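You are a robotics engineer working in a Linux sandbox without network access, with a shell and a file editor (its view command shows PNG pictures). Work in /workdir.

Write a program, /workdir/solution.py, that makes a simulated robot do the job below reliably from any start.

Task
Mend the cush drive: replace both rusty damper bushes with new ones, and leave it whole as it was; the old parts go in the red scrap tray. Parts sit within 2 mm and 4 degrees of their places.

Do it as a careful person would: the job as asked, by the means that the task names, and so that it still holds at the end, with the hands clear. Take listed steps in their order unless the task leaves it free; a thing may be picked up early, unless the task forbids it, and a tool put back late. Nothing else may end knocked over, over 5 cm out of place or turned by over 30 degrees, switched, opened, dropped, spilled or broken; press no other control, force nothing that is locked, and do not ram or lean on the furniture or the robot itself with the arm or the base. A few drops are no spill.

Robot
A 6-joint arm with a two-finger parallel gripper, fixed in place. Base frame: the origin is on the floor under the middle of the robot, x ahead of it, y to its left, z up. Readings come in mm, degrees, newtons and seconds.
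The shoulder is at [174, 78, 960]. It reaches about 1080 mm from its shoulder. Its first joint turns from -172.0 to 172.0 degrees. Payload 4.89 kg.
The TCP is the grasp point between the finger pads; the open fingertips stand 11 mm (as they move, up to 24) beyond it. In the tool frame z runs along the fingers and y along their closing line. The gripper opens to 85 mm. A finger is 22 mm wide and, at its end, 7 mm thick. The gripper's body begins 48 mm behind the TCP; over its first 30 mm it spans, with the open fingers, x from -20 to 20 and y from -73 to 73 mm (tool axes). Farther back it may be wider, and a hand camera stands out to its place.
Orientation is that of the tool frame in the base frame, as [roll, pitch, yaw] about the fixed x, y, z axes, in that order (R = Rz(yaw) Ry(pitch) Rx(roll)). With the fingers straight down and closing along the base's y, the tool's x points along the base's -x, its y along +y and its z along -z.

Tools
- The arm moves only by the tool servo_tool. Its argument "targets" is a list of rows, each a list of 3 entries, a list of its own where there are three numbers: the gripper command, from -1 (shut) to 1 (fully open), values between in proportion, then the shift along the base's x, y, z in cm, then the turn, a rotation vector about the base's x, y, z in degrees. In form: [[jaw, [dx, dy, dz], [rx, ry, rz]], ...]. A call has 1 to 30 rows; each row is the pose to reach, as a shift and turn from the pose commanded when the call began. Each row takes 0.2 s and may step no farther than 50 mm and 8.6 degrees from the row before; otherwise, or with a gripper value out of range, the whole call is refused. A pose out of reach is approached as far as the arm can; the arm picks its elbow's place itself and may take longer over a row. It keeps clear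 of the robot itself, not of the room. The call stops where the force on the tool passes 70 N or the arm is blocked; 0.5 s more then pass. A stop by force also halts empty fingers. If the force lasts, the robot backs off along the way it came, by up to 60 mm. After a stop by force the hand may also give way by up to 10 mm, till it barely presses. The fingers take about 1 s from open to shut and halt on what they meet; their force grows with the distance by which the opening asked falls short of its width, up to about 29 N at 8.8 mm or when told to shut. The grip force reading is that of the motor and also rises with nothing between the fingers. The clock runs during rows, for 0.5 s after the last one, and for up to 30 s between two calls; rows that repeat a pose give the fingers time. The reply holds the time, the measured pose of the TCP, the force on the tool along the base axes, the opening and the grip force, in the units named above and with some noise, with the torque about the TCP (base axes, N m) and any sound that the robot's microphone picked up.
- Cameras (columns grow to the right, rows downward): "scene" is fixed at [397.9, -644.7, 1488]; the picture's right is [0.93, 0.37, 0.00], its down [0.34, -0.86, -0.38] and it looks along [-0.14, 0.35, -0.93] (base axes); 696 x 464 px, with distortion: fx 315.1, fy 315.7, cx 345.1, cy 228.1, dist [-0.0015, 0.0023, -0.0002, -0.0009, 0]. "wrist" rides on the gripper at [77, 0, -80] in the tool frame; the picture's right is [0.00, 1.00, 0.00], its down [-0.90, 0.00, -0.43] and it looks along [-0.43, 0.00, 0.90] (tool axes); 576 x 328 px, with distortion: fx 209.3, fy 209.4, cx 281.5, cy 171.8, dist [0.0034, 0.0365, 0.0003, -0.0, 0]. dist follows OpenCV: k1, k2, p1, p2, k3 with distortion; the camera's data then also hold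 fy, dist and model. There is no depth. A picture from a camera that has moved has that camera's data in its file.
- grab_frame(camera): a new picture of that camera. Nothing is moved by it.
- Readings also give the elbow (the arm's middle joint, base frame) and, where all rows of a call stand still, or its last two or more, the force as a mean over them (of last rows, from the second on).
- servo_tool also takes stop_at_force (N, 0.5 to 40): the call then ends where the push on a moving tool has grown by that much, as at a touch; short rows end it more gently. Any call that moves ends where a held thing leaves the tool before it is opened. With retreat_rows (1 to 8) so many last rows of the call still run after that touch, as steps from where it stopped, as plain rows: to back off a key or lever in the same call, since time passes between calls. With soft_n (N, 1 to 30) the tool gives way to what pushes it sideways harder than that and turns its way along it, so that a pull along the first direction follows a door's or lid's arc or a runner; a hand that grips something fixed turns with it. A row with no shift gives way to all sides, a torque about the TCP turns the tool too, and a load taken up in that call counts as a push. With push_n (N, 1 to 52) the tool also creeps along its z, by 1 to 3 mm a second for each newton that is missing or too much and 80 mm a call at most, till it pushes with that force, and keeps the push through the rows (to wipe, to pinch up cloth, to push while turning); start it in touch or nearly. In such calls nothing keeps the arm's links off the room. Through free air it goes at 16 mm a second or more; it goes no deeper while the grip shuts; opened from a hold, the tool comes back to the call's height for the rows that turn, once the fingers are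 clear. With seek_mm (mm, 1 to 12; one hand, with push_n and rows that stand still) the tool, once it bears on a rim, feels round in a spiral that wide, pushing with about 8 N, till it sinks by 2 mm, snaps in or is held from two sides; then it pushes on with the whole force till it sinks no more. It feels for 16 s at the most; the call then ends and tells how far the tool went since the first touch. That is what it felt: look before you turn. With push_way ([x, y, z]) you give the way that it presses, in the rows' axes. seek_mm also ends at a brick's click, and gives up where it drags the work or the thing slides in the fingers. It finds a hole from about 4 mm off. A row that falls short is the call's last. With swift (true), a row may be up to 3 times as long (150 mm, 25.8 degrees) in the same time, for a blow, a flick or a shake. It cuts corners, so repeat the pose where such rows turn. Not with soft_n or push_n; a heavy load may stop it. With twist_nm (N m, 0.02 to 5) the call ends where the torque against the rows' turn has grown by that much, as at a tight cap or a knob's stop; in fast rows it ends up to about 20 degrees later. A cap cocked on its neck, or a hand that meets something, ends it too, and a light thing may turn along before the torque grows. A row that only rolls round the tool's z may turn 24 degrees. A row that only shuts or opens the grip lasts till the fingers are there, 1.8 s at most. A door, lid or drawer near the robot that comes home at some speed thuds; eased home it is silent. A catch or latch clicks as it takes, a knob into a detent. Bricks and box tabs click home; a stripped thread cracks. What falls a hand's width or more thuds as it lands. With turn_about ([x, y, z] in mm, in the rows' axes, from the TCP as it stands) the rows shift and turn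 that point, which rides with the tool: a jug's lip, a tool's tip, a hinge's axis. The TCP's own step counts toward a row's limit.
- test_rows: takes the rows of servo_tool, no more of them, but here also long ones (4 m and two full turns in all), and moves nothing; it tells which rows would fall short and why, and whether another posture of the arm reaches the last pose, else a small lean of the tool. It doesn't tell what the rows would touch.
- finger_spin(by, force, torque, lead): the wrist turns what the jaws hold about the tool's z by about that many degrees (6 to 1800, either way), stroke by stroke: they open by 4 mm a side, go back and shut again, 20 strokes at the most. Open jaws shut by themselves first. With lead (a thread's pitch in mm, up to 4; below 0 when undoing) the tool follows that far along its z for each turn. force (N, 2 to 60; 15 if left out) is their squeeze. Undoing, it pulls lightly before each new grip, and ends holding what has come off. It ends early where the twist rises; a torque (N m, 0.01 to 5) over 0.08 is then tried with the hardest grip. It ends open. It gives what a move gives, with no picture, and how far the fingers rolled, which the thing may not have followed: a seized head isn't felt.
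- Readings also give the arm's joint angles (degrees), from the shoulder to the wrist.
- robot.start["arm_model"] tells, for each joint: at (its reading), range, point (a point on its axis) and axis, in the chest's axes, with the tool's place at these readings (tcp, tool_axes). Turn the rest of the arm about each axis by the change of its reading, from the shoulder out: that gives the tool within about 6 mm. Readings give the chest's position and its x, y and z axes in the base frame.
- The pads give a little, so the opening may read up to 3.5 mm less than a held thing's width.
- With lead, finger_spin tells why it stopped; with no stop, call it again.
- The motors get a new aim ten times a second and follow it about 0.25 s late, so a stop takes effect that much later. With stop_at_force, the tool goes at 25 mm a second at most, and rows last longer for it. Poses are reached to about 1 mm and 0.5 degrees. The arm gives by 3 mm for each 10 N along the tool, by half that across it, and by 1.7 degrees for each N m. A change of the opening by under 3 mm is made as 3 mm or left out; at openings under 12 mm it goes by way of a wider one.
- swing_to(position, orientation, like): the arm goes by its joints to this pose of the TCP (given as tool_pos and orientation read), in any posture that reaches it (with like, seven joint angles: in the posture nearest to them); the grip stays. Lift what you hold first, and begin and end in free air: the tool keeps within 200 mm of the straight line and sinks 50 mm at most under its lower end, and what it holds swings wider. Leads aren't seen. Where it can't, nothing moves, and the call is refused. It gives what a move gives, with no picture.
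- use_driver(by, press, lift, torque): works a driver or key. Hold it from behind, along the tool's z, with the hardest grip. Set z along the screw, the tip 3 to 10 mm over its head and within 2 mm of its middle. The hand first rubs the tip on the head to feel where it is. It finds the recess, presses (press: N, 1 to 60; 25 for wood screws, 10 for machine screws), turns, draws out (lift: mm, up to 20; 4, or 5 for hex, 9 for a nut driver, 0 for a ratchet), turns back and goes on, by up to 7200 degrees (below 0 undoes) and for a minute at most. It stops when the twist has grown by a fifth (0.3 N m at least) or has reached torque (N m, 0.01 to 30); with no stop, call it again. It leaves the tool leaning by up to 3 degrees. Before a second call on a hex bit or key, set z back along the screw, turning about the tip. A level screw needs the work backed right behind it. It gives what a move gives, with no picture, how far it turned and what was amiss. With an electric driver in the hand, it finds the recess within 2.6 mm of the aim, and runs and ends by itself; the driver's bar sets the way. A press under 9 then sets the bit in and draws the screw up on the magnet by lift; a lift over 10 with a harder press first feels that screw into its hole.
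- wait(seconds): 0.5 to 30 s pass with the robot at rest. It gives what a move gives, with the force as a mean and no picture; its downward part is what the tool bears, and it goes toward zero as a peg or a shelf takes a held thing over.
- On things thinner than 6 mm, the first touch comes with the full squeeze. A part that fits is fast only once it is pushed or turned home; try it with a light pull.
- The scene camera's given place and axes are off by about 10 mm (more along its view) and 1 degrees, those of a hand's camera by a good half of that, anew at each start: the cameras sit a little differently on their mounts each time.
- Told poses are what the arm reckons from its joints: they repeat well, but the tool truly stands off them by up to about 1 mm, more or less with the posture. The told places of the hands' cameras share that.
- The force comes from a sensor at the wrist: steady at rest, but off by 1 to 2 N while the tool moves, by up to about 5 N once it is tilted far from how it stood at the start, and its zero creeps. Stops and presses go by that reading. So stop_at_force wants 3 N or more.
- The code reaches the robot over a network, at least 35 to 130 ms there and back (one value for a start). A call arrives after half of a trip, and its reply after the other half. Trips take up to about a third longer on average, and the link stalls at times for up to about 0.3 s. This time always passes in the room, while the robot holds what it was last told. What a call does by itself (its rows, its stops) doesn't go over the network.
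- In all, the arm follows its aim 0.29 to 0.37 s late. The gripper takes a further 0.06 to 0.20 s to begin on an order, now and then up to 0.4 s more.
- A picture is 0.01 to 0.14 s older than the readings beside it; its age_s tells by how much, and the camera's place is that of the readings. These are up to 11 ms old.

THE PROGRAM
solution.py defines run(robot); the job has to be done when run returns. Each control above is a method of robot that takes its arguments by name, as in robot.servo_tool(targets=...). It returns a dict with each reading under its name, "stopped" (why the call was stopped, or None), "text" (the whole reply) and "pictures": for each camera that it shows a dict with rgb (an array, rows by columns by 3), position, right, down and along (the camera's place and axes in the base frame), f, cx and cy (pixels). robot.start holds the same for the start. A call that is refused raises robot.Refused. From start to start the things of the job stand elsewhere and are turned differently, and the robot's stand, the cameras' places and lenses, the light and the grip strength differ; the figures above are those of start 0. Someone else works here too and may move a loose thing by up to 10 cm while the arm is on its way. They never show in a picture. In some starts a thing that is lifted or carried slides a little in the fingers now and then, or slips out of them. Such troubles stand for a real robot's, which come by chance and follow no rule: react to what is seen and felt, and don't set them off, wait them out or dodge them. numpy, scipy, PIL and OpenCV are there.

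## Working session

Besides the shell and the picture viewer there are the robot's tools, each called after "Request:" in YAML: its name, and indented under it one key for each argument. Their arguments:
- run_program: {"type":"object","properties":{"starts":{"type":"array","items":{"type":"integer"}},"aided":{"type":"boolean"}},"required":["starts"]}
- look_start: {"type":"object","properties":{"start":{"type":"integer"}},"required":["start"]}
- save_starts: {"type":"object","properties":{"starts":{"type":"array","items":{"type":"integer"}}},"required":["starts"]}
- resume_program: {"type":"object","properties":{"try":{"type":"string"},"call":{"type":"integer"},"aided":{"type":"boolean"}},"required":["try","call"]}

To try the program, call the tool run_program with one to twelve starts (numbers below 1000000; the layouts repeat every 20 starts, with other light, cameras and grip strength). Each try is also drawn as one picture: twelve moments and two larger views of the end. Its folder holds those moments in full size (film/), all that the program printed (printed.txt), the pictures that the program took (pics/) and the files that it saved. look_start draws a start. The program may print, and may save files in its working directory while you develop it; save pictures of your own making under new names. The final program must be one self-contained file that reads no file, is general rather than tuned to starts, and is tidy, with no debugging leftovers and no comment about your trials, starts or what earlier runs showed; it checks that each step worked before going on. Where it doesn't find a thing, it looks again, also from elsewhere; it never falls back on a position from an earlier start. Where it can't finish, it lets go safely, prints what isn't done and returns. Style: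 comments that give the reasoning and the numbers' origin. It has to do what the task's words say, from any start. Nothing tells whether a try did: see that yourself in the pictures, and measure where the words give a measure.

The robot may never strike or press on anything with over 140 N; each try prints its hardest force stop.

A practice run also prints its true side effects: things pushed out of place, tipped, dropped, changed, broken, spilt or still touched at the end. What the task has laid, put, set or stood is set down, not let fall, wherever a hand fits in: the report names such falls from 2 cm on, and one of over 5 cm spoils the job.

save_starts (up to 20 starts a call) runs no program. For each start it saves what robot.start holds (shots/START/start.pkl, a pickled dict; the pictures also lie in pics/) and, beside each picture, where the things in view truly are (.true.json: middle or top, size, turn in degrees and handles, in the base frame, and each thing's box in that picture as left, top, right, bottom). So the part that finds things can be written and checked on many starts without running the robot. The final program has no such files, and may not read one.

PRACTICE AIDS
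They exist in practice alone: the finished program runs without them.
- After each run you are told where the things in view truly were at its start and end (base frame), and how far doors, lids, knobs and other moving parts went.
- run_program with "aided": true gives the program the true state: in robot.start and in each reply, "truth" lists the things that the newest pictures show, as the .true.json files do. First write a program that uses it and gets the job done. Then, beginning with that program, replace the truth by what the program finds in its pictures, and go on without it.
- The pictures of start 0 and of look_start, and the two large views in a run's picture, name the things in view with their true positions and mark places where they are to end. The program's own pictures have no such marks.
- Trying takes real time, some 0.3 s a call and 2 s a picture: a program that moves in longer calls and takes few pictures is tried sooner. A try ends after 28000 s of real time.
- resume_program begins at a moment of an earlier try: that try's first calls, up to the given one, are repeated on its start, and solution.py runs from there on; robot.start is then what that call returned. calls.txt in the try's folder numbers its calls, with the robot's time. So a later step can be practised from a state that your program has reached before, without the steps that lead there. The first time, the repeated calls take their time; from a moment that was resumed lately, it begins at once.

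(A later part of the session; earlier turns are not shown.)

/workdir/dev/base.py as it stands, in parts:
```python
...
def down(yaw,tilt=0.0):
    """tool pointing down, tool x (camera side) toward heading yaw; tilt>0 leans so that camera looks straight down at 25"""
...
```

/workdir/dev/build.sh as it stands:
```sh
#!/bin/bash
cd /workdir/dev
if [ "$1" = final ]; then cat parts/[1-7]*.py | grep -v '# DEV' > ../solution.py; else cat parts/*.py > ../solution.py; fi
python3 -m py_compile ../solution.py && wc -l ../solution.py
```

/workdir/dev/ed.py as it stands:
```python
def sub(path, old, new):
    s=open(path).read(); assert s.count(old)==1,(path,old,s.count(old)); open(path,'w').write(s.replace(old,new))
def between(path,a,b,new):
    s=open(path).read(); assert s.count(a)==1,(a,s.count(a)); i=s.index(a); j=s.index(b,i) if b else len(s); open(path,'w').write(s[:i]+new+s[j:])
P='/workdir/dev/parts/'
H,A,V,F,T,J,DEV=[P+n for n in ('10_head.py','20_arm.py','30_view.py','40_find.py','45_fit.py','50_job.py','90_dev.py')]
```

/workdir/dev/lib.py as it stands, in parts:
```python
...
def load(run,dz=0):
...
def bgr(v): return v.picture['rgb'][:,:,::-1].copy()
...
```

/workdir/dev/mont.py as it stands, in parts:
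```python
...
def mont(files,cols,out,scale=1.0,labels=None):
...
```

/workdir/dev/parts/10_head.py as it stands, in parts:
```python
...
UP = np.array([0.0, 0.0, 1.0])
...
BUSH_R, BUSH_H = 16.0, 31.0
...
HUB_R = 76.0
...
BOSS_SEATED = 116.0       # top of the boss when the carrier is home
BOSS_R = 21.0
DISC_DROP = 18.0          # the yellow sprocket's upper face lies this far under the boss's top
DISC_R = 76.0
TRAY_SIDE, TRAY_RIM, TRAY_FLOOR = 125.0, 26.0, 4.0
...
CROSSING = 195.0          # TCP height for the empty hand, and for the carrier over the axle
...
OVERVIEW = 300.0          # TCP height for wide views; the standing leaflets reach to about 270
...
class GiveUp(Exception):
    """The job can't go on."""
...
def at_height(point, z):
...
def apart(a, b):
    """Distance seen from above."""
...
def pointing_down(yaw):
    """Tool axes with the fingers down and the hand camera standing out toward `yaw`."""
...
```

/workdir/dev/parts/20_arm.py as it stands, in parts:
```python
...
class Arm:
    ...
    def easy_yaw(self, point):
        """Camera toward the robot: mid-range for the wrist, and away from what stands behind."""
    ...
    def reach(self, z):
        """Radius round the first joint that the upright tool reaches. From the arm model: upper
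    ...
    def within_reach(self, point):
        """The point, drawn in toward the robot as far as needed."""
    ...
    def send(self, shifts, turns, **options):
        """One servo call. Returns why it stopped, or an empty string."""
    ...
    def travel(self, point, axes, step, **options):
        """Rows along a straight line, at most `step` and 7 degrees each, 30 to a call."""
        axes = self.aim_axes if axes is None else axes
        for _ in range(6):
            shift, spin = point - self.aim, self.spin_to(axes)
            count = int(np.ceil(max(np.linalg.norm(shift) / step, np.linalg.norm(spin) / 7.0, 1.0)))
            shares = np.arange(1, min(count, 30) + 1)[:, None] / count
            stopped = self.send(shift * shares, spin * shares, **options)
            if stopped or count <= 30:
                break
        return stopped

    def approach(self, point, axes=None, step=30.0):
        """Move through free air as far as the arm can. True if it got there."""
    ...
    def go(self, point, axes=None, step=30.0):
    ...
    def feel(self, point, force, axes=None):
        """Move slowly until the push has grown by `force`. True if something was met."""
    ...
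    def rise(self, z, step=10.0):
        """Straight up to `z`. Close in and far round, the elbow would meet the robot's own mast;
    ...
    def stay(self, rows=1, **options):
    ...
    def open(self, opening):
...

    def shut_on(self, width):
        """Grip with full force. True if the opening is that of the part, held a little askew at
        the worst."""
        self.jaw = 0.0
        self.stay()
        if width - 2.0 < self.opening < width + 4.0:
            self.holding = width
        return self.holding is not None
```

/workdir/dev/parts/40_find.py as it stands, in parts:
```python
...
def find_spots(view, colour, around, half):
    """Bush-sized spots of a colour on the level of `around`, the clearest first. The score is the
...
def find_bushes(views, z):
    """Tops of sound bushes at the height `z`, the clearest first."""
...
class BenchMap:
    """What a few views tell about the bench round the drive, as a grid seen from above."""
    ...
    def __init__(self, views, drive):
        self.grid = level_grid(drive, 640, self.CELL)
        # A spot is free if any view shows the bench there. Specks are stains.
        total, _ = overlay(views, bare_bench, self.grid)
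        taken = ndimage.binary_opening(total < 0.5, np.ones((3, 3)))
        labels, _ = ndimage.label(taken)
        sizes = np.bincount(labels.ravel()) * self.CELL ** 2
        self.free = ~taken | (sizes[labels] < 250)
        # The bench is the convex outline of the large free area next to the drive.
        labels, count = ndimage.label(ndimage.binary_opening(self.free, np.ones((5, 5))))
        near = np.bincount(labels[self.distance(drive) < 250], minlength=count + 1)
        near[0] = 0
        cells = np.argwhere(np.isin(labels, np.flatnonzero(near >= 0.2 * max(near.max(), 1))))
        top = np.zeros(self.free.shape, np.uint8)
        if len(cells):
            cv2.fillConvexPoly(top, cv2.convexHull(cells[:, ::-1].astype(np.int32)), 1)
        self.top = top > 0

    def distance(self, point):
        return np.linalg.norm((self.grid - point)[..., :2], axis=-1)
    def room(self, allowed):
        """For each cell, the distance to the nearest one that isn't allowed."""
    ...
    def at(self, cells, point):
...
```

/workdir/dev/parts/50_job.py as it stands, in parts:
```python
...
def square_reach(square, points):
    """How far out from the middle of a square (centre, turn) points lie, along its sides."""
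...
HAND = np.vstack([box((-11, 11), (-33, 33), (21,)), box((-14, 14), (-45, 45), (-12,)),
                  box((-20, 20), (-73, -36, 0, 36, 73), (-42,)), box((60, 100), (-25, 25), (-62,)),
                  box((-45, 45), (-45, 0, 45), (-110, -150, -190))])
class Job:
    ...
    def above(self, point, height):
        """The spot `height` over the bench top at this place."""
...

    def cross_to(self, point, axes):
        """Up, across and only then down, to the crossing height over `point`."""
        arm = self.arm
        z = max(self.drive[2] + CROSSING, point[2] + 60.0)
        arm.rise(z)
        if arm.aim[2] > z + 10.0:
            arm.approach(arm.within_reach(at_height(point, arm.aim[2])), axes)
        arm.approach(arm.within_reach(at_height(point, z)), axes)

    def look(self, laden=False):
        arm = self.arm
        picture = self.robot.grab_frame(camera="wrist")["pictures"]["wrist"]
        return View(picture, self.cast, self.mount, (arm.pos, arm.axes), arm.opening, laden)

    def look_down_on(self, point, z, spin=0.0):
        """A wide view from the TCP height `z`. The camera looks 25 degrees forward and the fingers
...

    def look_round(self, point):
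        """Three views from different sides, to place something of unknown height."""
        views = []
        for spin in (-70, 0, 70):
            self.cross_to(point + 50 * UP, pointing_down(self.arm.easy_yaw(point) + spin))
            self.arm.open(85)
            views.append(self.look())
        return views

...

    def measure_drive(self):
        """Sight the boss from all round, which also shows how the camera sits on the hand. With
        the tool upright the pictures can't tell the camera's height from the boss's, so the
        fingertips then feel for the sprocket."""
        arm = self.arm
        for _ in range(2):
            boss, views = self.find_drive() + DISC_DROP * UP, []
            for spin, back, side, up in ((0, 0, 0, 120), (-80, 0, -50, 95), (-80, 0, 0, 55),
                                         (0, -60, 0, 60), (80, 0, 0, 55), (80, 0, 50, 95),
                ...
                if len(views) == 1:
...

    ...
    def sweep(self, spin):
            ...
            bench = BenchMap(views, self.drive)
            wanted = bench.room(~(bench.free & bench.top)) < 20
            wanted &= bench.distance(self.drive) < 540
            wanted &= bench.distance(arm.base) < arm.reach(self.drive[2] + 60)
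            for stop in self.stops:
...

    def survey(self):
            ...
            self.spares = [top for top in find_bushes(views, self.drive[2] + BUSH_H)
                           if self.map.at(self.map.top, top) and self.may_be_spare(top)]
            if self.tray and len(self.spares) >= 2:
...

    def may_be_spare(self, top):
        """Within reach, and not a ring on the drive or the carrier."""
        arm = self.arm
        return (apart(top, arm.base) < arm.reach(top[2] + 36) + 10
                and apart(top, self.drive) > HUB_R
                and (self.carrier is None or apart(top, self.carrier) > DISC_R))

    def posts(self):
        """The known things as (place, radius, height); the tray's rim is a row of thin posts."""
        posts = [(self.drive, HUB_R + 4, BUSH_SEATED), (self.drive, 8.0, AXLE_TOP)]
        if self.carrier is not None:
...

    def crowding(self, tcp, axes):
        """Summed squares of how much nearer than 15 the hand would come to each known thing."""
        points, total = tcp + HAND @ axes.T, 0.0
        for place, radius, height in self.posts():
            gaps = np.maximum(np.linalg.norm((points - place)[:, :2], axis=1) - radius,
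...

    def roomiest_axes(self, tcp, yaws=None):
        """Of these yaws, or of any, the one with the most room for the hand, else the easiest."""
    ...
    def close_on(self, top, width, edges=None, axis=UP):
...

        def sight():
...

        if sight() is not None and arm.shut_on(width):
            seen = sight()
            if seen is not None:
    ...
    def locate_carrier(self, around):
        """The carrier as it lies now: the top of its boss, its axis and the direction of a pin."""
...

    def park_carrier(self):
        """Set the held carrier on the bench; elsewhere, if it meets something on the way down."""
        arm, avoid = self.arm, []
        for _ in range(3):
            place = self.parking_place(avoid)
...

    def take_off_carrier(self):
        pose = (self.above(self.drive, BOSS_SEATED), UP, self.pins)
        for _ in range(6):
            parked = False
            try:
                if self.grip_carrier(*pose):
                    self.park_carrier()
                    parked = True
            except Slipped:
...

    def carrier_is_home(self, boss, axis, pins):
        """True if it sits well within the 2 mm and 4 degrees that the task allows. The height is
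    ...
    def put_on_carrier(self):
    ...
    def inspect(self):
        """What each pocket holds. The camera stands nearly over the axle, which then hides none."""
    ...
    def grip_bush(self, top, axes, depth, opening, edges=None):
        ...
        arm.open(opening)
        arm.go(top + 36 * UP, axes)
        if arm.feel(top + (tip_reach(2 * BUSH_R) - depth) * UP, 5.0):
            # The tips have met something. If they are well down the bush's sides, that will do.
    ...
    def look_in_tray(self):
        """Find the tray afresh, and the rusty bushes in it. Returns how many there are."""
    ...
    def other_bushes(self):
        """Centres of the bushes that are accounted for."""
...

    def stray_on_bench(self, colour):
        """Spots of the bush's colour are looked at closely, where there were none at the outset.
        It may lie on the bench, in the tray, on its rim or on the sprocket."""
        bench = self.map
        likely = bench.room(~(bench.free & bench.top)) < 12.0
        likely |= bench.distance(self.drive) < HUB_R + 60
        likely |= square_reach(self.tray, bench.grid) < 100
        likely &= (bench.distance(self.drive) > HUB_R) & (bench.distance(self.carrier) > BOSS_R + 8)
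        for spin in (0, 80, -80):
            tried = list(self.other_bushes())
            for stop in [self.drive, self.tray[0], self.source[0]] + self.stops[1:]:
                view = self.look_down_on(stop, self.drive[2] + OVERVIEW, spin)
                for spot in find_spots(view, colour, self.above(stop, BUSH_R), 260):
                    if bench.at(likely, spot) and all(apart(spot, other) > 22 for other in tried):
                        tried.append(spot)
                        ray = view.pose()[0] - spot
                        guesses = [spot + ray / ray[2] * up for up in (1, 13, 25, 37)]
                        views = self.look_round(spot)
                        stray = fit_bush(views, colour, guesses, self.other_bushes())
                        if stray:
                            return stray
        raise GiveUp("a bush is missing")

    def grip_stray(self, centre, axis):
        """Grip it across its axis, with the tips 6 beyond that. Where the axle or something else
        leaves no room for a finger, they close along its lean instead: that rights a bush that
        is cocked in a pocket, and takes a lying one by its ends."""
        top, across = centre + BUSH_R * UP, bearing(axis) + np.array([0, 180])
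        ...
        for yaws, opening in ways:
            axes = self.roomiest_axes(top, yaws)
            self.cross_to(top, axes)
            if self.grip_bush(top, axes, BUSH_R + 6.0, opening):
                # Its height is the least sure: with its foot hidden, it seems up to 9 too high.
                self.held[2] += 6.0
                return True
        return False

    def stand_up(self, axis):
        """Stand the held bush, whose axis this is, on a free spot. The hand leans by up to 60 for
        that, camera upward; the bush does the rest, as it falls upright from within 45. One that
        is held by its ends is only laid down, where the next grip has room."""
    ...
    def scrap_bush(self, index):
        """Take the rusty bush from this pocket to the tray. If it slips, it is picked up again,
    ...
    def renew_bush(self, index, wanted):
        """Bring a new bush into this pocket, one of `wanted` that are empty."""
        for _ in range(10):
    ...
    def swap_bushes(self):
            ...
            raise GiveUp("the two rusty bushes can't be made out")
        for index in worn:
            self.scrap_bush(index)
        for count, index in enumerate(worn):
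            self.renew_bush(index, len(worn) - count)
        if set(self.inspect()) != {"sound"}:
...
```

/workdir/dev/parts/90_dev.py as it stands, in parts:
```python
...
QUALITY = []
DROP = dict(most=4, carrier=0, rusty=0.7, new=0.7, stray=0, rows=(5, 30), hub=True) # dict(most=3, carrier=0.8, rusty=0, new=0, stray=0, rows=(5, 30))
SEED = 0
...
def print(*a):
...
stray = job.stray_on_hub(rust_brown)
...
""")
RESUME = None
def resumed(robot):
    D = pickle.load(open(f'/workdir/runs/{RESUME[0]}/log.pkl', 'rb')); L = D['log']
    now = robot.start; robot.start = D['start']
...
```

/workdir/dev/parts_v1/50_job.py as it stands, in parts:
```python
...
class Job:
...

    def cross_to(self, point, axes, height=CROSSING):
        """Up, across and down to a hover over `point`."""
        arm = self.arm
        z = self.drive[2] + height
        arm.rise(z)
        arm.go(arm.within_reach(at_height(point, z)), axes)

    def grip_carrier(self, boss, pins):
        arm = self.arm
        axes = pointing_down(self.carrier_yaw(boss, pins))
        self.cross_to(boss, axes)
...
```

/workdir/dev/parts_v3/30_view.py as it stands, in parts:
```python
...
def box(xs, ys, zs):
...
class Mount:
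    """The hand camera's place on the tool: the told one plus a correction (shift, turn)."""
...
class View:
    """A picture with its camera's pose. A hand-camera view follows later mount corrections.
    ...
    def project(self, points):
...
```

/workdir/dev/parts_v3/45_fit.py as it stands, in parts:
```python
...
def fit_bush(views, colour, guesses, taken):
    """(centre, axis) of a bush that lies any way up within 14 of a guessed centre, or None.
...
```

```bash
cd /workdir/dev && python3 - <<'EOF'
from ed import *
between(A,"    def shut_on(self",None,'''    def shut_on(self, width, slack):
        """Grip with full force. True if the opening is that of the part, or up to `slack` more."""
        self.jaw = 0.0
        self.stay()
        if width - 2.0 < self.opening < width + slack:
            self.holding = width
        return self.holding is not None
''')
sub(J,'''        if sight() is not None and arm.shut_on(width):
''','''        # On the hub a part may be wedged askew. Elsewhere it squares up, and a wider opening
        # means that something is pinched along with it.
        slack = 4.0 if apart(top, self.drive) < HUB_R else 1.2
        if sight() is not None and arm.shut_on(width, slack):
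''')
sub(J,'''    def crowding(self, tcp, axes):
        """Summed squares of how much nearer than 15 the hand would come to each known thing."""
        points, total = tcp + HAND @ axes.T, 0.0
''','''    def straddles_tray(self, tcp, axes):
        """True if the open fingers would reach down on either side of the tray's wall."""
        tips = tcp + box((0,), (-28, 28), (21,)) @ axes.T
        inside = square_reach(self.tray, tips) < TRAY_SIDE / 2
        return inside[0] != inside[1] and tips[:, 2].min() < self.drive[2] + TRAY_RIM

    def crowding(self, tcp, axes):
        """Summed squares of how much nearer than 15 the hand would come to each known thing."""
        points, total = tcp + HAND @ axes.T, 1e4 * self.straddles_tray(tcp, axes)
''')
sub(J,'''        arm.go(top + 36 * UP, axes)
        if arm.feel(''','''        arm.approach(at_height(top, arm.aim[2]), axes)
        if arm.feel(''')
sub(J,'''            axes = self.roomiest_axes(top, yaws)
            self.cross_to(top, axes)
''','''            axes = self.roomiest_axes(top, yaws)
            if self.straddles_tray(top, axes):
                continue
            self.cross_to(top, axes)
''')
sub(J,'''                        if stray:
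                            return stray
''','''                        if stray and bench.at(likely, stray[0]):
                            return stray
''')
sub(J,'''        for index in worn:
            self.scrap_bush(index)
        for count, index in enumerate(worn):
            self.renew_bush''','''        # One at a time: a bush that slips then has only its own pocket to fall into.
        for count, index in enumerate(worn):
            self.scrap_bush(index)
            self.renew_bush''')
sub(J,'''"""Bring a new bush into this pocket, one of `wanted` that are empty."""''','''"""Bring a new bush into this pocket; `wanted` of them should still be on the bench."""''')
EOF
tail -5 parts/20_arm.py | cat -A | tail -3; head -3 parts/30_view.py | cat -A; grep -n "def grip_bush" -A14 parts/50_job.py
```

```text
        if width - 2.0 < self.opening < width + slack:$
            self.holding = width$
        return self.holding is not None$
# ------------------------------------------------------------------------------ the cameras$
$
def lens(picture, points):$
502:    def grip_bush(self, top, axes, depth, opening, edges=None):
503-        arm = self.arm
504-        arm.open(opening)
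505-        arm.approach(at_height(top, arm.aim[2]), axes)
506-        if arm.feel(top + (tip_reach(2 * BUSH_R) - depth) * UP, 5.0):
507-            # The tips have met something. If they are well down the bush's sides, that will do.
508-            if arm.pos[2] - tip_reach(opening) > top[2] - 11.0:
509-                return False
510-            arm.go(arm.aim + 2.5 * UP)
511-        return self.close_on(top, 2 * BUSH_R, edges)
512-
513-    def grip_in_pocket(self, index):
514-        top, axes = self.pocket(index), self.pocket_axes(index)
515-        self.cross_to(top, axes)
516-        return self.grip_bush(top, axes, OLD_GRIP, WIDE)
```

```bash
cd /workdir && printf '\n\n' >> dev/parts/20_arm.py && cat > dev/s3.sh <<'EOF'
#!/bin/bash
# short form: only drops, accepted strays, results
cd /workdir; for r in runs/$1_start${2:-*}; do echo -n "${r#runs/}: "; grep -oE "^DROP.*|\('stray', np.float64\(0\.(3[89]|[4-9])[^]]*\][^)]*\)|^pressed.{4}|^Not.*" $r/dev.txt | sed -E "s/np\.float64//g; s/[()']//g; s/ +/ /g; s/,//g; s/\.[0-9]([] ])/\1/g; s/_bush//" | head -22 | tr '\n' ';'; echo; done
EOF
chmod +x dev/s3.sh; dev/build.sh
```

```text
1617 ../solution.py
```

Request:
run_program:
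  starts: [46,48,49,55,56,60,64,65]
  aided: true

```text
start 46: the program ran to its end; ended at 690 s after 335 calls; force stops 0; side effects: none; picture: runs/038_start46/film.png
truly, at the start (base frame, mm): damper bush middle [283.0, 500.0, 755.0], turned -175.0 degrees; damper bush middle [639.0, 526.0, 755.0], turned 54.0 degrees; sprocket carrier middle [195.0, 633.0, 829.0], turned -45.0 degrees; cush scrap top [471.0, 424.0, 744.0], turned -46.0 degrees; red scrap tray middle [471.0, 424.0, 753.0], turned -46.0 degrees
truly, at the end (base frame, mm): sprocket carrier middle [195.0, 633.0, 829.0], turned -45.0 degrees; rusty damper bush middle [492.0, 449.0, 760.0], turned 46.0 degrees; rusty damper bush middle [451.0, 405.0, 759.0], turned -8.0 degrees; cush scrap top [471.0, 424.0, 744.0], turned -46.0 degrees; steel plate middle [0.0, 733.0, 750.0], turned -24.0 degrees; pressure plate middle [102.0, 834.0, 760.0], turned -35.0 degrees; cush drive leaflet middle [465.0, 796.0, 873.0], turned -34.0 degrees; plate rest middle [1.0, 833.0, 744.0], turned -45.0 degrees; red scrap tray middle [471.0, 424.0, 753.0], turned -46.0 degrees; steel plate middle [-99.0, 832.0, 750.0], turned -38.0 degrees; steel plate middle [3.0, 933.0, 750.0], turned -10.0 degrees
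Done 689.8

start 48: the program ran to its end; ended at 487 s after 260 calls; force stops 0; side effects: none; picture: runs/038_start48/film.png
truly, at the start (base frame, mm): damper bush middle [346.0, -611.0, 755.0], turned 117.0 degrees; damper bush middle [238.0, -565.0, 755.0], turned 154.0 degrees; sprocket carrier middle [510.0, -585.0, 829.0], turned -180.0 degrees; cush scrap top [130.0, -600.0, 744.0], turned -1.0 degrees
truly, at the end (base frame, mm): sprocket carrier middle [510.0, -585.0, 829.0], turned -180.0 degrees; rusty damper bush middle [126.0, -573.0, 759.0], turned -126.0 degrees; rusty damper bush middle [134.0, -625.0, 759.0], turned -165.0 degrees; cush scrap top [130.0, -600.0, 744.0], turned -1.0 degrees; steel plate middle [718.0, -518.0, 750.0], turned -159.0 degrees; pressure plate middle [718.0, -662.0, 760.0], turned -170.0 degrees; cush drive leaflet middle [385.0, -859.0, 873.0], turned -175.0 degrees; plate rest middle [788.0, -590.0, 744.0], turned -180.0 degrees; steel plate middle [858.0, -518.0, 750.0], turned -173.0 degrees; steel plate middle [858.0, -662.0, 750.0], turned -145.0 degrees; red scrap tray middle [130.0, -600.0, 753.0], turned -1.0 degrees
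SLIP carry 42.0 call 49 [ -0.  -0. 164.] from [ -0.  -0. 116.]
Done 487.2

start 49: the program ran to its end; ended at 604 s after 299 calls; force stops 0; side effects: none; picture: runs/038_start49/film.png
truly, at the start (base frame, mm): damper bush middle [793.0, 16.0, 755.0], turned 118.0 degrees; damper bush middle [830.0, -202.0, 755.0], turned -159.0 degrees; damper bush middle [605.0, 180.0, 807.0], turned -90.0 degrees; sprocket carrier middle [635.0, 210.0, 829.0], turned -90.0 degrees; cush scrap top [595.0, 36.0, 744.0], turned 94.0 degrees
truly, at the end (base frame, mm): sprocket carrier middle [635.0, 210.0, 829.0], turned -90.0 degrees; rusty damper bush middle [572.0, 36.0, 759.0], turned -45.0 degrees; rusty damper bush middle [621.0, 37.0, 759.0], turned -43.0 degrees; cush scrap top [595.0, 36.0, 744.0], turned 94.0 degrees; red scrap tray middle [595.0, 36.0, 753.0], turned 94.0 degrees; steel plate middle [568.0, 418.0, 750.0], turned -69.0 degrees; pressure plate middle [712.0, 418.0, 760.0], turned -80.0 degrees; plate rest middle [640.0, 488.0, 744.0], turned -90.0 degrees; cush drive leaflet middle [952.0, 114.0, 873.0], turned -88.0 degrees; steel plate middle [568.0, 558.0, 750.0], turned -83.0 degrees; steel plate middle [712.0, 558.0, 750.0], turned -55.0 degrees
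Done 603.9

start 55: the program ran to its end; ended at 290 s after 163 calls; force stops 0; side effects: none; picture: runs/038_start55/film.png
truly, at the start (base frame, mm): damper bush middle [639.0, -77.0, 755.0], turned 114.0 degrees; damper bush middle [645.0, 46.0, 755.0], turned -138.0 degrees; sprocket carrier middle [535.0, 210.0, 829.0], turned -90.0 degrees; cush scrap top [498.0, -4.0, 744.0], turned 121.0 degrees; steel plate middle [468.0, 418.0, 750.0], turned -69.0 degrees; pressure plate middle [612.0, 418.0, 760.0], turned -80.0 degrees; plate rest middle [540.0, 488.0, 744.0], turned -90.0 degrees; red scrap tray middle [498.0, -4.0, 753.0], turned 121.0 degrees; steel plate middle [468.0, 558.0, 750.0], turned -83.0 degrees
truly, at the end (base frame, mm): damper bush middle [563.0, 182.0, 822.0], turned 118.0 degrees; damper bush middle [565.0, 239.0, 807.0], turned -90.0 degrees; damper bush middle [645.0, 46.0, 755.0], turned -138.0 degrees; damper bush middle [505.0, 180.0, 807.0], turned -90.0 degrees; sprocket carrier middle [709.0, 207.0, 767.0], turned -90.0 degrees; rusty damper bush middle [520.0, -6.0, 759.0], turned -46.0 degrees; rusty damper bush middle [505.0, 239.0, 807.0], turned -90.0 degrees; cush scrap top [498.0, -4.0, 744.0], turned 121.0 degrees; red scrap tray middle [498.0, -4.0, 753.0], turned 121.0 degrees; pressure plate middle [612.0, 418.0, 760.0], turned -80.0 degrees; steel plate middle [468.0, 418.0, 750.0], turned -69.0 degrees; cush drive leaflet middle [878.0, 45.0, 873.0], turned -97.0 degrees; plate rest middle [540.0, 488.0, 744.0], turned -90.0 degrees; steel plate middle [612.0, 558.0, 750.0], turned -55.0 degrees; steel plate middle [468.0, 558.0, 750.0], turned -83.0 degrees
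SLIP press_bush None call 161 [ 29. -30. 128.] from [ 104. -287.   31.]
Not done: changing the bushes, putting the carrier back on; the arm was stopped on its way: stopped in row 1: the held thing left the tool; the commanded pose is now the measured one. 286.7

start 56: the program ran to its end; ended at 2735 s after 1295 calls; force stops 0; side effects: none; picture: runs/038_start56/film.png
truly, at the start (base frame, mm): damper bush middle [235.0, -777.0, 755.0], turned -12.0 degrees; damper bush middle [242.0, -637.0, 755.0], turned 70.0 degrees; sprocket carrier middle [410.0, -685.0, 829.0], turned 180.0 degrees; cush scrap top [55.0, -665.0, 744.0], turned 180.0 degrees
truly, at the end (base frame, mm): damper bush middle [113.0, -799.0, 756.0], turned -6.0 degrees; damper bush middle [440.0, -715.0, 807.0], turned 180.0 degrees; damper bush middle [440.0, -655.0, 807.0], turned 3.0 degrees; damper bush middle [380.0, -655.0, 807.0], turned 180.0 degrees; sprocket carrier middle [35.0, -827.0, 767.0], turned -180.0 degrees; rusty damper bush middle [58.0, -638.0, 759.0], turned -139.0 degrees; rusty damper bush middle [55.0, -689.0, 759.0], turned 103.0 degrees; cush scrap top [55.0, -665.0, 744.0], turned -180.0 degrees; red scrap tray middle [55.0, -665.0, 753.0], turned -180.0 degrees; cush drive leaflet middle [314.0, -955.0, 873.0], turned -176.0 degrees
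Not done: changing the bushes, putting the carrier back on; a new bush wouldn't go home. 2730.0

start 60: the program ran to its end; ended at 545 s after 276 calls; force stops 0; side effects: none; picture: runs/038_start60/film.png
truly, at the start (base frame, mm): damper bush middle [167.0, -772.0, 755.0], turned 7.0 degrees; damper bush middle [90.0, -671.0, 755.0], turned -130.0 degrees; sprocket carrier middle [310.0, -685.0, 829.0], turned -180.0 degrees; cush scrap top [-20.0, -795.0, 744.0], turned -19.0 degrees
truly, at the end (base frame, mm): sprocket carrier middle [310.0, -685.0, 829.0], turned -180.0 degrees; rusty damper bush middle [-18.0, -772.0, 759.0], turned -140.0 degrees; rusty damper bush middle [-22.0, -820.0, 759.0], turned -140.0 degrees; cush scrap top [-20.0, -795.0, 744.0], turned -19.0 degrees; steel plate middle [518.0, -618.0, 750.0], turned -159.0 degrees; pressure plate middle [518.0, -762.0, 760.0], turned -170.0 degrees; plate rest middle [588.0, -690.0, 744.0], turned -180.0 degrees; cush drive leaflet middle [157.0, -1021.0, 873.0], turned 175.0 degrees; red scrap tray middle [-20.0, -795.0, 753.0], turned -19.0 degrees; steel plate middle [658.0, -618.0, 750.0], turned -173.0 degrees; steel plate middle [658.0, -762.0, 750.0], turned -145.0 degrees
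Done 545.2

start 64: the program ran to its end; ended at 508 s after 262 calls; force stops 0; side effects: none; picture: runs/038_start64/film.png
truly, at the start (base frame, mm): damper bush middle [822.0, 99.0, 755.0], turned -138.0 degrees; damper bush middle [795.0, -1.0, 755.0], turned 49.0 degrees; damper bush middle [655.0, 180.0, 807.0], turned -90.0 degrees; sprocket carrier middle [685.0, 210.0, 829.0], turned -90.0 degrees; cush scrap top [651.0, -49.0, 744.0], turned 147.0 degrees
truly, at the end (base frame, mm): sprocket carrier middle [685.0, 210.0, 829.0], turned -90.0 degrees; rusty damper bush middle [674.0, -53.0, 759.0], turned -43.0 degrees; rusty damper bush middle [626.0, -49.0, 759.0], turned 163.0 degrees; cush scrap top [651.0, -49.0, 744.0], turned 147.0 degrees; steel plate middle [618.0, 418.0, 750.0], turned -69.0 degrees; pressure plate middle [762.0, 418.0, 760.0], turned -80.0 degrees; red scrap tray middle [651.0, -49.0, 753.0], turned 147.0 degrees; cush drive leaflet middle [973.0, 71.0, 873.0], turned -89.0 degrees; plate rest middle [690.0, 488.0, 744.0], turned -90.0 degrees; steel plate middle [618.0, 558.0, 750.0], turned -83.0 degrees; steel plate middle [762.0, 558.0, 750.0], turned -55.0 degrees
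Done 508.4

start 65: the program ran to its end; ended at 879 s after 426 calls; force stops 0; side effects: none; picture: runs/038_start65/film.png
truly, at the start (base frame, mm): damper bush middle [362.0, 664.0, 755.0], turned -18.0 degrees; damper bush middle [440.0, 559.0, 755.0], turned 132.0 degrees; sprocket carrier middle [230.0, 668.0, 829.0], turned -45.0 degrees; cush scrap top [288.0, 498.0, 744.0], turned -84.0 degrees; steel plate middle [35.0, 768.0, 750.0], turned -24.0 degrees; red scrap tray middle [288.0, 498.0, 753.0], turned -84.0 degrees
truly, at the end (base frame, mm): sprocket carrier middle [230.0, 668.0, 829.0], turned -45.0 degrees; rusty damper bush middle [297.0, 520.0, 759.0], turned 21.0 degrees; rusty damper bush middle [276.0, 476.0, 759.0], turned 20.0 degrees; cush scrap top [288.0, 498.0, 744.0], turned -84.0 degrees; red scrap tray middle [288.0, 498.0, 753.0], turned -84.0 degrees; steel plate middle [35.0, 768.0, 750.0], turned -24.0 degrees; pressure plate middle [137.0, 870.0, 760.0], turned -35.0 degrees; plate rest middle [37.0, 868.0, 744.0], turned -45.0 degrees; cush drive leaflet middle [567.0, 802.0, 873.0], turned -53.0 degrees; steel plate middle [-64.0, 867.0, 750.0], turned -38.0 degrees; steel plate middle [38.0, 969.0, 750.0], turned -10.0 degrees
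SLIP carry 32.0 call 167 [ 39.  -4. 163.] from [ 39.  -4. 111.]
SLIP carry 32.0 call 206 [175. -38.  81.] from [198. -41.  31.]
Done 879.2
```

```bash
cd /workdir; dev/s3.sh 038
```

```text
038_start46: DROP 32 [ 57. -11. 143.] [scrap];DROP 32 [ 42. 0. 143.] [scrap];DROP 32 [ 42. 0. 127.] [scrap];stray 0.39 0 [237 631 831] 93 -94;pressed 0.2;DROP 32 [-42. -0. 158.] [scrap];pressed 0.0;
038_start48: DROP 32 [ 30. 30. 158.] [scrap];stray 0 0.69 [535 -553 831] 15 155;pressed 0.4;pressed 0.3;
038_start49: DROP 32 [-30. 30. 158.] [scrap];DROP 32 [ 14. -56. 171.] [renew];pressed -3.;stray 0.51 0.84 [776 51 756] 87 74;DROP 32 [-29. 30. 159.] [renew];pressed 0.4;pressed 0.2;
038_start55: DROP 32 [ 29. -29. 133.] [renew];pressed 15.;pressed 16.;Not done: changing the bushes putting the carrier back on; the arm was stopped on its way: stopped in row 1: the held thing left the tool; the commanded pose is now the measured one.;
038_start56: DROP 32 [ 30. 30. 158.] [scrap];stray 0.39 0.72 [435 -648 830] 25 163;pressed 0.1;DROP 32 [-47. -37. 133.] [renew];pressed -3.;stray 0.42 0.66 [109 -798 756] 94 82;pressed -3.;stray 0.39 0.66 [109 -798 756] 94 82;pressed -4.;stray 0.43 0.66 [109 -799 757] 95 82;pressed -4.;stray 0.38 0.64 [108 -799 757] 94 83;stray 0 0.95 [36 -828 779] 10 142;stray 0.41 0.99 [440 -718 782] 8 171;stray 0 0.97 [34 -827 778] 4 80;stray 0.41 0.66 [109 -799 757] 95 83;pressed -4.;stray 0.45 0.66 [109 -799 757] 85 -96;pressed -4.;stray 0.39 0.65 [108 -798 757] 93 82;pressed -3.;stray 0.41 0.65 [109 -798 757] 95 83;
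038_start60: pressed 0.2;DROP 32 [-30. -30. 133.] [renew];pressed -4.;stray 0.57 0.78 [207 -769 752] 2 -163;pressed -0.;
038_start64: DROP 32 [ 30. -30. 135.] [scrap];DROP 32 [ 30. -30. 142.] [scrap];pressed -0.;DROP 32 [-30. 30. 181.] [scrap];stray 0.41 0.76 [655 241 832] 15 102;pressed -0.;
038_start65: pressed 0.3;DROP 32 [ 16. -2. 171.] [renew];stray 0.59 0.97 [268 663 835] 4 -154;stray 0.58 0.98 [266 663 835] 4 152;pressed -3.;stray 0.64 0.77 [421 628 754] 1 -176;DROP 32 [-23. -4. 172.] [renew];pressed 18.;pressed -3.;stray 0.54 0.81 [419 624 756] 90 -75;pressed 0.0;
```

```bash
cd /workdir; python3 - <<'EOF'
import pickle,numpy as np
for run in ('038_start65','037_start48','038_start56','037_start22'):
    L=pickle.load(open(f'runs/{run}/log.pkl','rb'))['log']
    last=None
    for i,e in enumerate(L):
        for t in e['truth'] or []:
            if t['name']=='cush drive leaflet':
                k=(tuple(t['centre']),t['yaw'])
                if last is None: print(run,t)
                elif np.linalg.norm(np.array(k[0])-last[0])>2: print('  moved',i,e['tag'],e['p'].round(),L[i-1]['tag'],L[i-1]['p'].round(),k)
                last=k
EOF
sed -n '/DROP/,$p' runs/038_start55/dev.txt | tail -14 | cut -c1-170
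```

```text
038_start65 {'name': 'cush drive leaflet', 'centre': [542.0, 785.0, 873.0], 'size': [420.0, 193.0, 265.0], 'yaw': -59.0, 'tilt': 0, 'foot_top_z': [740.0, 1005.0]}
  moved 60 take_spare [563. 682. 832.] take_spare [428. 626. 935.] ((567.0, 802.0, 873.0), -53.0)
037_start48 {'name': 'cush drive leaflet', 'centre': [385.0, -859.0, 873.0], 'size': [420.0, 193.0, 265.0], 'yaw': -175.0, 'tilt': 0, 'foot_top_z': [740.0, 1005.0]}
  moved 99 look_round [ 138. -866.  935.] look_round [ 527. -734.  935.] ((377.0, -872.0, 873.0), -172.0)
038_start56 {'name': 'cush drive leaflet', 'centre': [314.0, -955.0, 873.0], 'size': [420.0, 193.0, 265.0], 'yaw': -176.0, 'tilt': 0, 'foot_top_z': [740.0, 1005.0]}
037_start22 {'name': 'cush drive leaflet', 'centre': [641.0, 671.0, 873.0], 'size': [420.0, 193.0, 265.0], 'yaw': -49.0, 'tilt': 0, 'foot_top_z': [740.0, 1005.0]}
[view 36 look_round call 152]
 153 cross_to n=11  p=[535.3, 210.0, 934.6] o=[180.0, -0.1, -156.2] F=[0.2, -0.5, -0.2] w=84.7 g=0.1  
[view 37 look_round call 154]
 155 cross_to n=11  p=[535.4, 210.0, 934.7] o=[179.9, 0.0, -86.3] F=[0.5, -0.5, 0.3] w=84.7 g=0.1  
[view 38 look_round call 156]
 157 open n=1  p=[535.4, 210.0, 934.7] o=[179.9, 0.0, -86.4] F=[0.4, -0.7, 0.4] w=19.8 g=0.2  
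 158 press_bush n=20  p=[564.6, 180.6, 886.9] o=[-179.8, -0.2, 134.8] F=[0.8, -0.7, 1.0] w=19.8 g=0.0  
 159 press_bush n=18 {'stop_at_force': 4.0} p=[565.1, 181.1, 862.9] o=[-179.9, -0.2, 134.9] F=[0.9, -0.4, 0.2] w=19.8 g=0.1 stopped in row 12: the force on the tool chang
 160 press_bush n=9 {'stop_at_force': 15.0} p=[567.3, 181.1, 863.7] o=[179.2, 0.0, 134.9] F=[2.9, -0.2, 9.8] w=12.5 g=5.8 stopped in row 6: the force on the tool changed 
 161 press_bush n=1  p=[564.2, 179.9, 867.3] o=[179.8, -0.1, 134.9] F=[0.7, -0.5, -0.8] w=20.1 g=0.1 stopped in row 1: the held thing left the tool; the commande 
Not done: changing the bushes, putting the carrier back on; the arm was stopped on its way: stopped in row 1: the held thing left the tool; the commanded pose is now the 
 162 open n=1  p=[564.0, 179.9, 867.2] o=[179.8, -0.1, 134.9] F=[0.6, -0.7, -0.2] w=33.8 g=0.0  
 163 let_go n=7  p=[563.7, 179.9, 934.8] o=[179.8, -0.1, 134.9] F=[0.7, -0.7, -0.2] w=33.8 g=0.0  
   q [('stray', np.float64(0.32), np.float64(0.9), [509.9, 174.3, 835.0], 22, -45)]
```

```bash
cd /workdir/dev; grep -B14 -A6 "view 60 take_spare" ../runs/038_start65/dev.txt | cut -c1-200; python3 - <<'EOF'
from lib import *
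D,L,V,m=load('038_start65')
drive=D['state']['drive']
tags=[e['tag'] for e in L]; a=max(i for i,t in enumerate(tags) if t=='measure_drive')+1; b=tags.index('sight')
B=BenchMap(V[a:b],drive)
im=np.dstack([B.free*120+B.top*100,B.free*200,B.top*100]).astype(np.uint8)
for p,c in ((drive,(0,0,255)),((563,682),(0,255,255)),((542,785),(255,0,255))):
    q=((np.array(p[:2])-B.grid[0,0][:2])/3).astype(int); cv2.circle(im,tuple(q.tolist()),4,c,1)
im=im[::-1]
v=bgr(V[59]); q=V[59].project([563,682,771.]).astype(int); cv2.circle(v,tuple(q.tolist()),14,(0,255,255),1)
mont([v,im.copy()],2,'m.png',1.3)
EOF
```

```text
 295 stand_up n=1  p=[427.4, 626.9, 826.5] o=[179.9, 0.0, 14.7] F=[-1.1, -0.3, -0.7] w=30.9 g=35.7  
 296 carry n=1  p=[427.4, 626.9, 826.5] o=[179.9, 0.0, 14.7] F=[-1.2, -0.4, -1.0] w=30.9 g=35.8  
 297 lower n=1  p=[427.5, 626.0, 826.5] o=[179.9, 0.0, 14.7] F=[-0.7, 0.0, -0.2] w=30.9 g=35.8  
 298 lower n=26 {'stop_at_force': 5.0} p=[427.7, 626.4, 778.2] o=[180.0, 0.0, 14.7] F=[-0.3, -0.2, 1.3] w=30.9 g=35.6 stopped in row 22: the force on the tool changed by as much  
lower [ 0.1  0.  -1.5]
 299 open n=1  p=[427.6, 626.4, 778.2] o=[180.0, 0.0, 14.7] F=[-0.6, -0.3, 1.0] w=44.9 g=0.0  
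 300 let_go n=16  p=[427.3, 625.8, 935.6] o=[180.0, 0.0, 14.7] F=[-0.8, 0.1, -0.6] w=44.9 g=0.1  
 301 cross_to n=20  p=[427.7, 626.3, 935.1] o=[-179.9, 0.0, -120.6] F=[-0.6, -0.8, 0.2] w=44.9 g=0.1  
 302 open n=1  p=[427.7, 626.3, 935.1] o=[-179.9, 0.0, -120.6] F=[-0.6, -1.0, 0.5] w=84.7 g=0.0  
   q [('stray', np.float64(0.34), np.float64(0.97), [195.5, 656.6, 826.8], 29, -35)]
[view 59 take_spare call 303]
 304 cross_to n=5  p=[562.4, 681.4, 934.4] o=[179.8, 0.1, -126.4] F=[-1.4, 0.0, 0.5] w=84.7 g=0.0  
 305 take_spare n=4  p=[562.6, 681.5, 831.9] o=[-179.8, 0.1, -126.5] F=[-1.9, -1.1, 3.9] w=84.7 g=0.7  
   q [('bush', [563.0, 682.0, 771.0], 0.42)]
[view 60 take_spare call 306]
 307 cross_to n=11  p=[562.5, 682.0, 934.3] o=[180.0, 0.1, -126.4] F=[-1.0, 0.2, -0.4] w=84.7 g=0.0  
 308 cross_to n=1  p=[562.5, 682.0, 934.8] o=[180.0, 0.0, -126.4] F=[-0.9, -0.1, -0.1] w=84.7 g=0.1  
   q [(0.12, 0.36, [0.31, 0.42, -0.02])]
[view 61 take_spare call 309]
 310 cross_to n=12  p=[230.0, 668.0, 934.7] o=[179.9, -0.1, -174.1] F=[-0.6, -0.4, -0.4] w=84.7 g=0.0  
[view 62 look_round call 311]
```

View /workdir/dev/m.png

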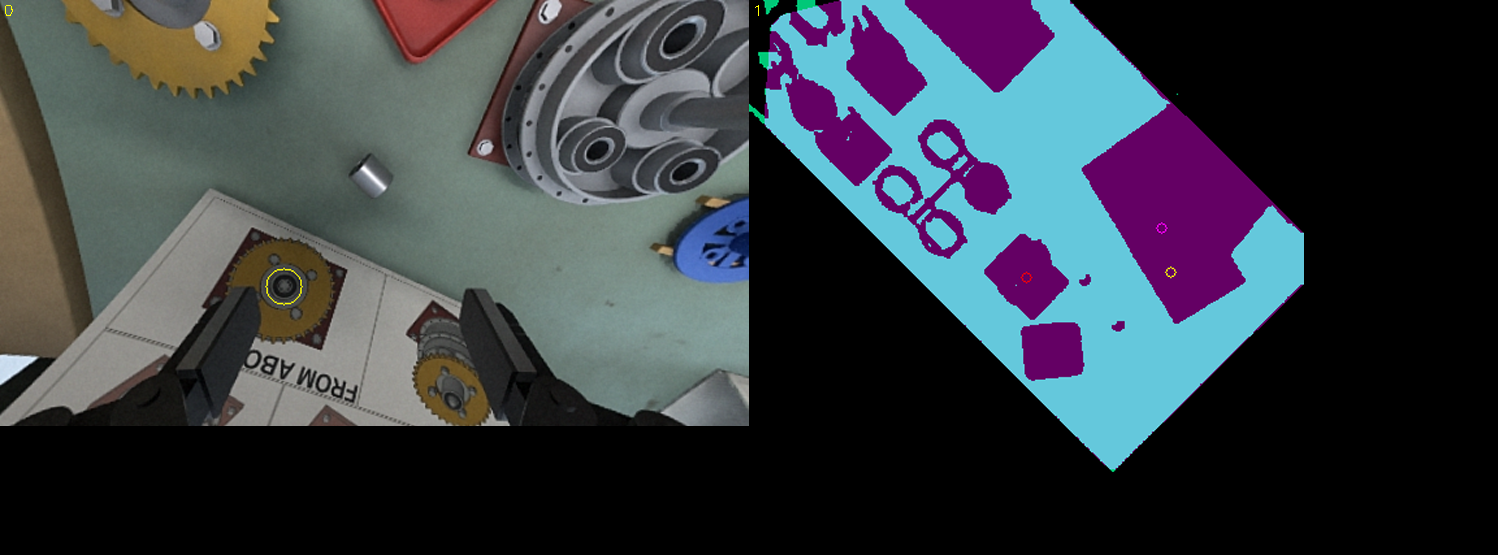

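```bash
cd /workdir/dev; python3 - <<'EOF'
from lib import *
out=[]
for r in sorted(glob.glob('/workdir/runs/03[068]_start*')+glob.glob('/workdir/runs/022_start*')):
    run=r.split('/')[-1]
    D=pickle.load(open(r+'/log.pkl','rb')); L=D['log']
    tags=[e['tag'] for e in L]; a=max(i for i,t in enumerate(tags) if t=='measure_drive')+1; b=tags.index('sight')
    m=Mount.__new__(Mount); m.told_pos,m.told_axes=D['told']; m.correction=D['corr']
    V=[View(e['pic'],D['state']['cast'],m,(e['p'],e['R']),e['opening']) for e in L[a:b]]
    drive=D['state']['drive']; B=BenchMap(V,drive); depth=B.room(~(B.free&B.top))
    tops=[t for t in find_bushes(V,drive[2]+31) if B.at(B.top,t) and apart(t,drive)>76]
    out.append((run[:3]+run[9:],[int(B.at(depth,t)) for t in tops]))
print(out)
EOF
```

```text
[('02215', [0, 13]), ('02261', [0, 3]), ('02262', [9, 3]), ('02263', [3, 15]), ('030110', [0, 0]), ('030111', [0, 0]), ('030112', [15, 6]), ('030113', [10, 0]), ('030114', [0, 6]), ('030115', [6, 15]), ('030116', [0, 15]), ('030117', [0, 15]), ('030118', [3, 15]), ('030119', [0, 0]), ('030120', [13, 15]), ('03076', [0, 6]), ('03633', [12, 0]), ('03634', [13, 15]), ('03636', [0, 3]), ('03637', [3, 12]), ('03638', [6, 15]), ('03639', [0, 3]), ('03846', [15, 0]), ('03848', [6, 3]), ('03849', [3, 0]), ('03855', [6, 13]), ('03856', [3, 15]), ('03860', [15, 13]), ('03864', [15, 15]), ('03865', [4, 0])]
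```

```bash
cd /workdir/dev; python3 - <<'EOF'
from ed import *
sub(A,'''            stopped = self.send(shift * shares, spin * shares, **options)
            if stopped or count <= 30:
''','''            stopped = self.send(shift * shares, spin * shares, **options)
            if "left the tool" in stopped:
                continue          # nothing was held: the fingertips have only come off something
            if stopped or count <= 30:
''')
sub(F,'''        self.top = top > 0
''','''        self.top = top > 0
        self.depth = self.room(~(self.free & self.top))     # distance to the nearest bare bench
''')
sub(J,"""            wanted = bench.room(~(bench.free & bench.top)) < 20
            wanted &= bench.distance(self.drive) < 540
""","""            wanted = (bench.depth < 20) & (bench.distance(self.drive) < 540)
""")
sub(J,"""                           if self.map.at(self.map.top, top) and self.may_be_spare(top)]""",
      """                           if self.may_be_spare(top)]""")
between(J,"    def may_be_spare","    def posts",'''    def may_be_spare(self, top):
        """Within reach, with bare bench beside it, and so not a ring on the drive, the carrier or
        a leaflet."""
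        arm, bench = self.arm, self.map
        return (apart(top, arm.base) < arm.reach(top[2] + 36) + 10
                and bench.at(bench.top & (bench.depth < BUSH_R + 8), top)
                and apart(top, self.drive) > HUB_R
                and (self.carrier is None or apart(top, self.carrier) > DISC_R))

''')
between(J,"    def cross_to","    def look(self",'''    def cross_to(self, point, axes, height=CROSSING):
        """Up, across and only then down, to this height over the bench at `point`."""
        arm = self.arm
        z = max(self.drive[2] + height, point[2] + 60.0)
        arm.rise(z)
        if arm.aim[2] > z + 10.0:
            arm.approach(arm.within_reach(at_height(point, arm.aim[2])), axes)
        arm.approach(arm.within_reach(at_height(point, z)), axes)

''')
sub(J,"    def look_round(self, point):","    def look_round(self, point, height=CROSSING):")
sub(J,"            self.cross_to(point + 50 * UP, pointing_down(self.arm.easy_yaw(point) + spin))",
      "            self.cross_to(point + 50 * UP, pointing_down(self.arm.easy_yaw(point) + spin), height)")
between(J,"    def stray_on_bench","    def grip_stray",'''    def stray_on_bench(self, colour):
        """Spots of the bush's colour are looked at closely, where there were none at the outset.
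        It may lie on the bench, in the tray, on its rim or on the sprocket."""
        bench = self.map
        known = bench.distance(self.drive) < HUB_R + 60
        known |= square_reach(self.tray, bench.grid) < 100
        likely = (known | (bench.depth < 12.0)) & (bench.distance(self.drive) > HUB_R)
        likely &= bench.distance(self.carrier) > BOSS_R + 8
        # Anything else over 90 wide may be a leaflet; within 100 of it, the hand stays above it.
        tall = bench.room(~bench.top | known | (bench.depth < 45)) < 45 + 100
        for spin in (0, 80, -80):
            tried = list(self.other_bushes())
            for stop in [self.drive, self.tray[0], self.source[0]] + self.stops[1:]:
                view = self.look_down_on(stop, self.drive[2] + OVERVIEW, spin)
                for spot in find_spots(view, colour, self.above(stop, BUSH_R), 260):
                    if bench.at(likely, spot) and all(apart(spot, other) > 22 for other in tried):
                        tried.append(spot)
                        ray = view.pose()[0] - spot
                        guesses = [spot + ray / ray[2] * up for up in (1, 13, 25, 37)]
                        self.arm.rise(self.drive[2] + OVERVIEW, 30.0)
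                        views = self.look_round(spot, OVERVIEW if bench.at(tall, spot) else CROSSING)
                        stray = fit_bush(views, colour, guesses, self.other_bushes())
                        if stray and bench.at(likely, stray[0]):
                            return stray
        raise GiveUp("a bush is missing")

''')
sub(J,'''                self.held[2] += 6.0
                return True
        return False
''','''                self.held[2] += 6.0
                return True
        # If it has rolled under the sprocket's edge, the carrier has to make way for the next try.
        if apart(centre, self.carrier) < DISC_R + 30 and centre[2] < self.carrier[2] - DISC_DROP:
            self.set_carrier_aside(self.locate_carrier(self.carrier), [centre])
        return False
''')
sub(J,'''    def park_carrier(self):
        """Set the held carrier on the bench; elsewhere, if it meets something on the way down."""
        arm, avoid = self.arm, []
''','''    def park_carrier(self, avoid=()):
        """Set the held carrier on the bench; elsewhere, if it meets something on the way down."""
        arm, avoid = self.arm, list(avoid)
''')
sub(J,'''    def take_off_carrier(self):
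        pose = (self.above(self.drive, BOSS_SEATED), UP, self.pins)
        for _ in range(6):''','''    def set_carrier_aside(self, pose, avoid=()):
        for _ in range(6):''')
sub(J,'''                    self.park_carrier()
                    parked = True''','''                    self.park_carrier(avoid)
                    parked = True''')
sub(J,'''    def carrier_is_home(self''','''    def take_off_carrier(self):
        self.set_carrier_aside((self.above(self.drive, BOSS_SEATED), UP, self.pins))

    def carrier_is_home(self''')
sub(DEV,'''""")
RESUME = None
def resumed''','''""")
RESUME = ('038_start56', """
job.spares = []; job.look_in_tray(); job.source = (job.tray[0], np.eye(3))
index = job.inspect().index('empty'); builtins.print(index, job.carrier)
job.renew_bush(index, 1); builtins.print(job.inspect())
job.put_on_carrier()
""")
def resumed''')
sub(DEV,"DROP = dict(most=4","DROP = None and dict(most=4")
EOF
cd ..; dev/build.sh; grep -A3 "DROP.*renew" runs/038_start56/dev.txt | cut -c1-120
```

```text
1634 ../solution.py
DROP 32.0 [-47. -37. 133.] ['renew_bush']
 172 carry n=3  p=[363.0, -722.2, 872.3] o=[-180.0, -0.1, 45.1] F=[-0.5, 0.3, 0.2] w=41.3 g=0.0 the held thing left the 
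 173 open n=1  p=[363.0, -722.2, 872.3] o=[-180.0, -0.1, 45.1] F=[-0.7, 0.3, 0.3] w=55.4 g=0.1  
 174 let_go n=7  p=[363.1, -722.7, 933.3] o=[-180.0, -0.1, 45.1] F=[-0.3, 0.7, -0.1] w=55.4 g=0.1  
```

Request:
resume_program:
  try: "038_start56"
  call: 174
  aided: true

```text
start 56: the program ran to its end; ended at 1454 s after 557 calls; force stops 0; side effects: none; picture: runs/039_start56/film.png
truly, at the start (base frame, mm): damper bush middle [235.0, -777.0, 755.0], turned -12.0 degrees; damper bush middle [242.0, -637.0, 755.0], turned 70.0 degrees; sprocket carrier middle [410.0, -685.0, 829.0], turned 180.0 degrees; cush scrap top [55.0, -665.0, 744.0], turned 180.0 degrees
truly, at the end (base frame, mm): sprocket carrier middle [410.0, -685.0, 829.0], turned -180.0 degrees; rusty damper bush middle [58.0, -638.0, 759.0], turned -139.0 degrees; rusty damper bush middle [55.0, -689.0, 759.0], turned 103.0 degrees; cush scrap top [55.0, -665.0, 744.0], turned -180.0 degrees; steel plate middle [618.0, -618.0, 750.0], turned -159.0 degrees; pressure plate middle [618.0, -762.0, 760.0], turned -170.0 degrees; cush drive leaflet middle [314.0, -955.0, 873.0], turned -176.0 degrees; plate rest middle [688.0, -690.0, 744.0], turned -180.0 degrees; steel plate middle [758.0, -618.0, 750.0], turned -173.0 degrees; steel plate middle [758.0, -762.0, 750.0], turned -145.0 degrees; red scrap tray middle [55.0, -665.0, 753.0], turned -180.0 degrees
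3 [  34.90931425 -826.86168113  792.71783067]
SLIP carry 32.0 call 439 [-151.  -35.   81.] from [-227.  -38.   31.]
['sound', 'sound', 'sound', 'sound']
Done 1454.1
```

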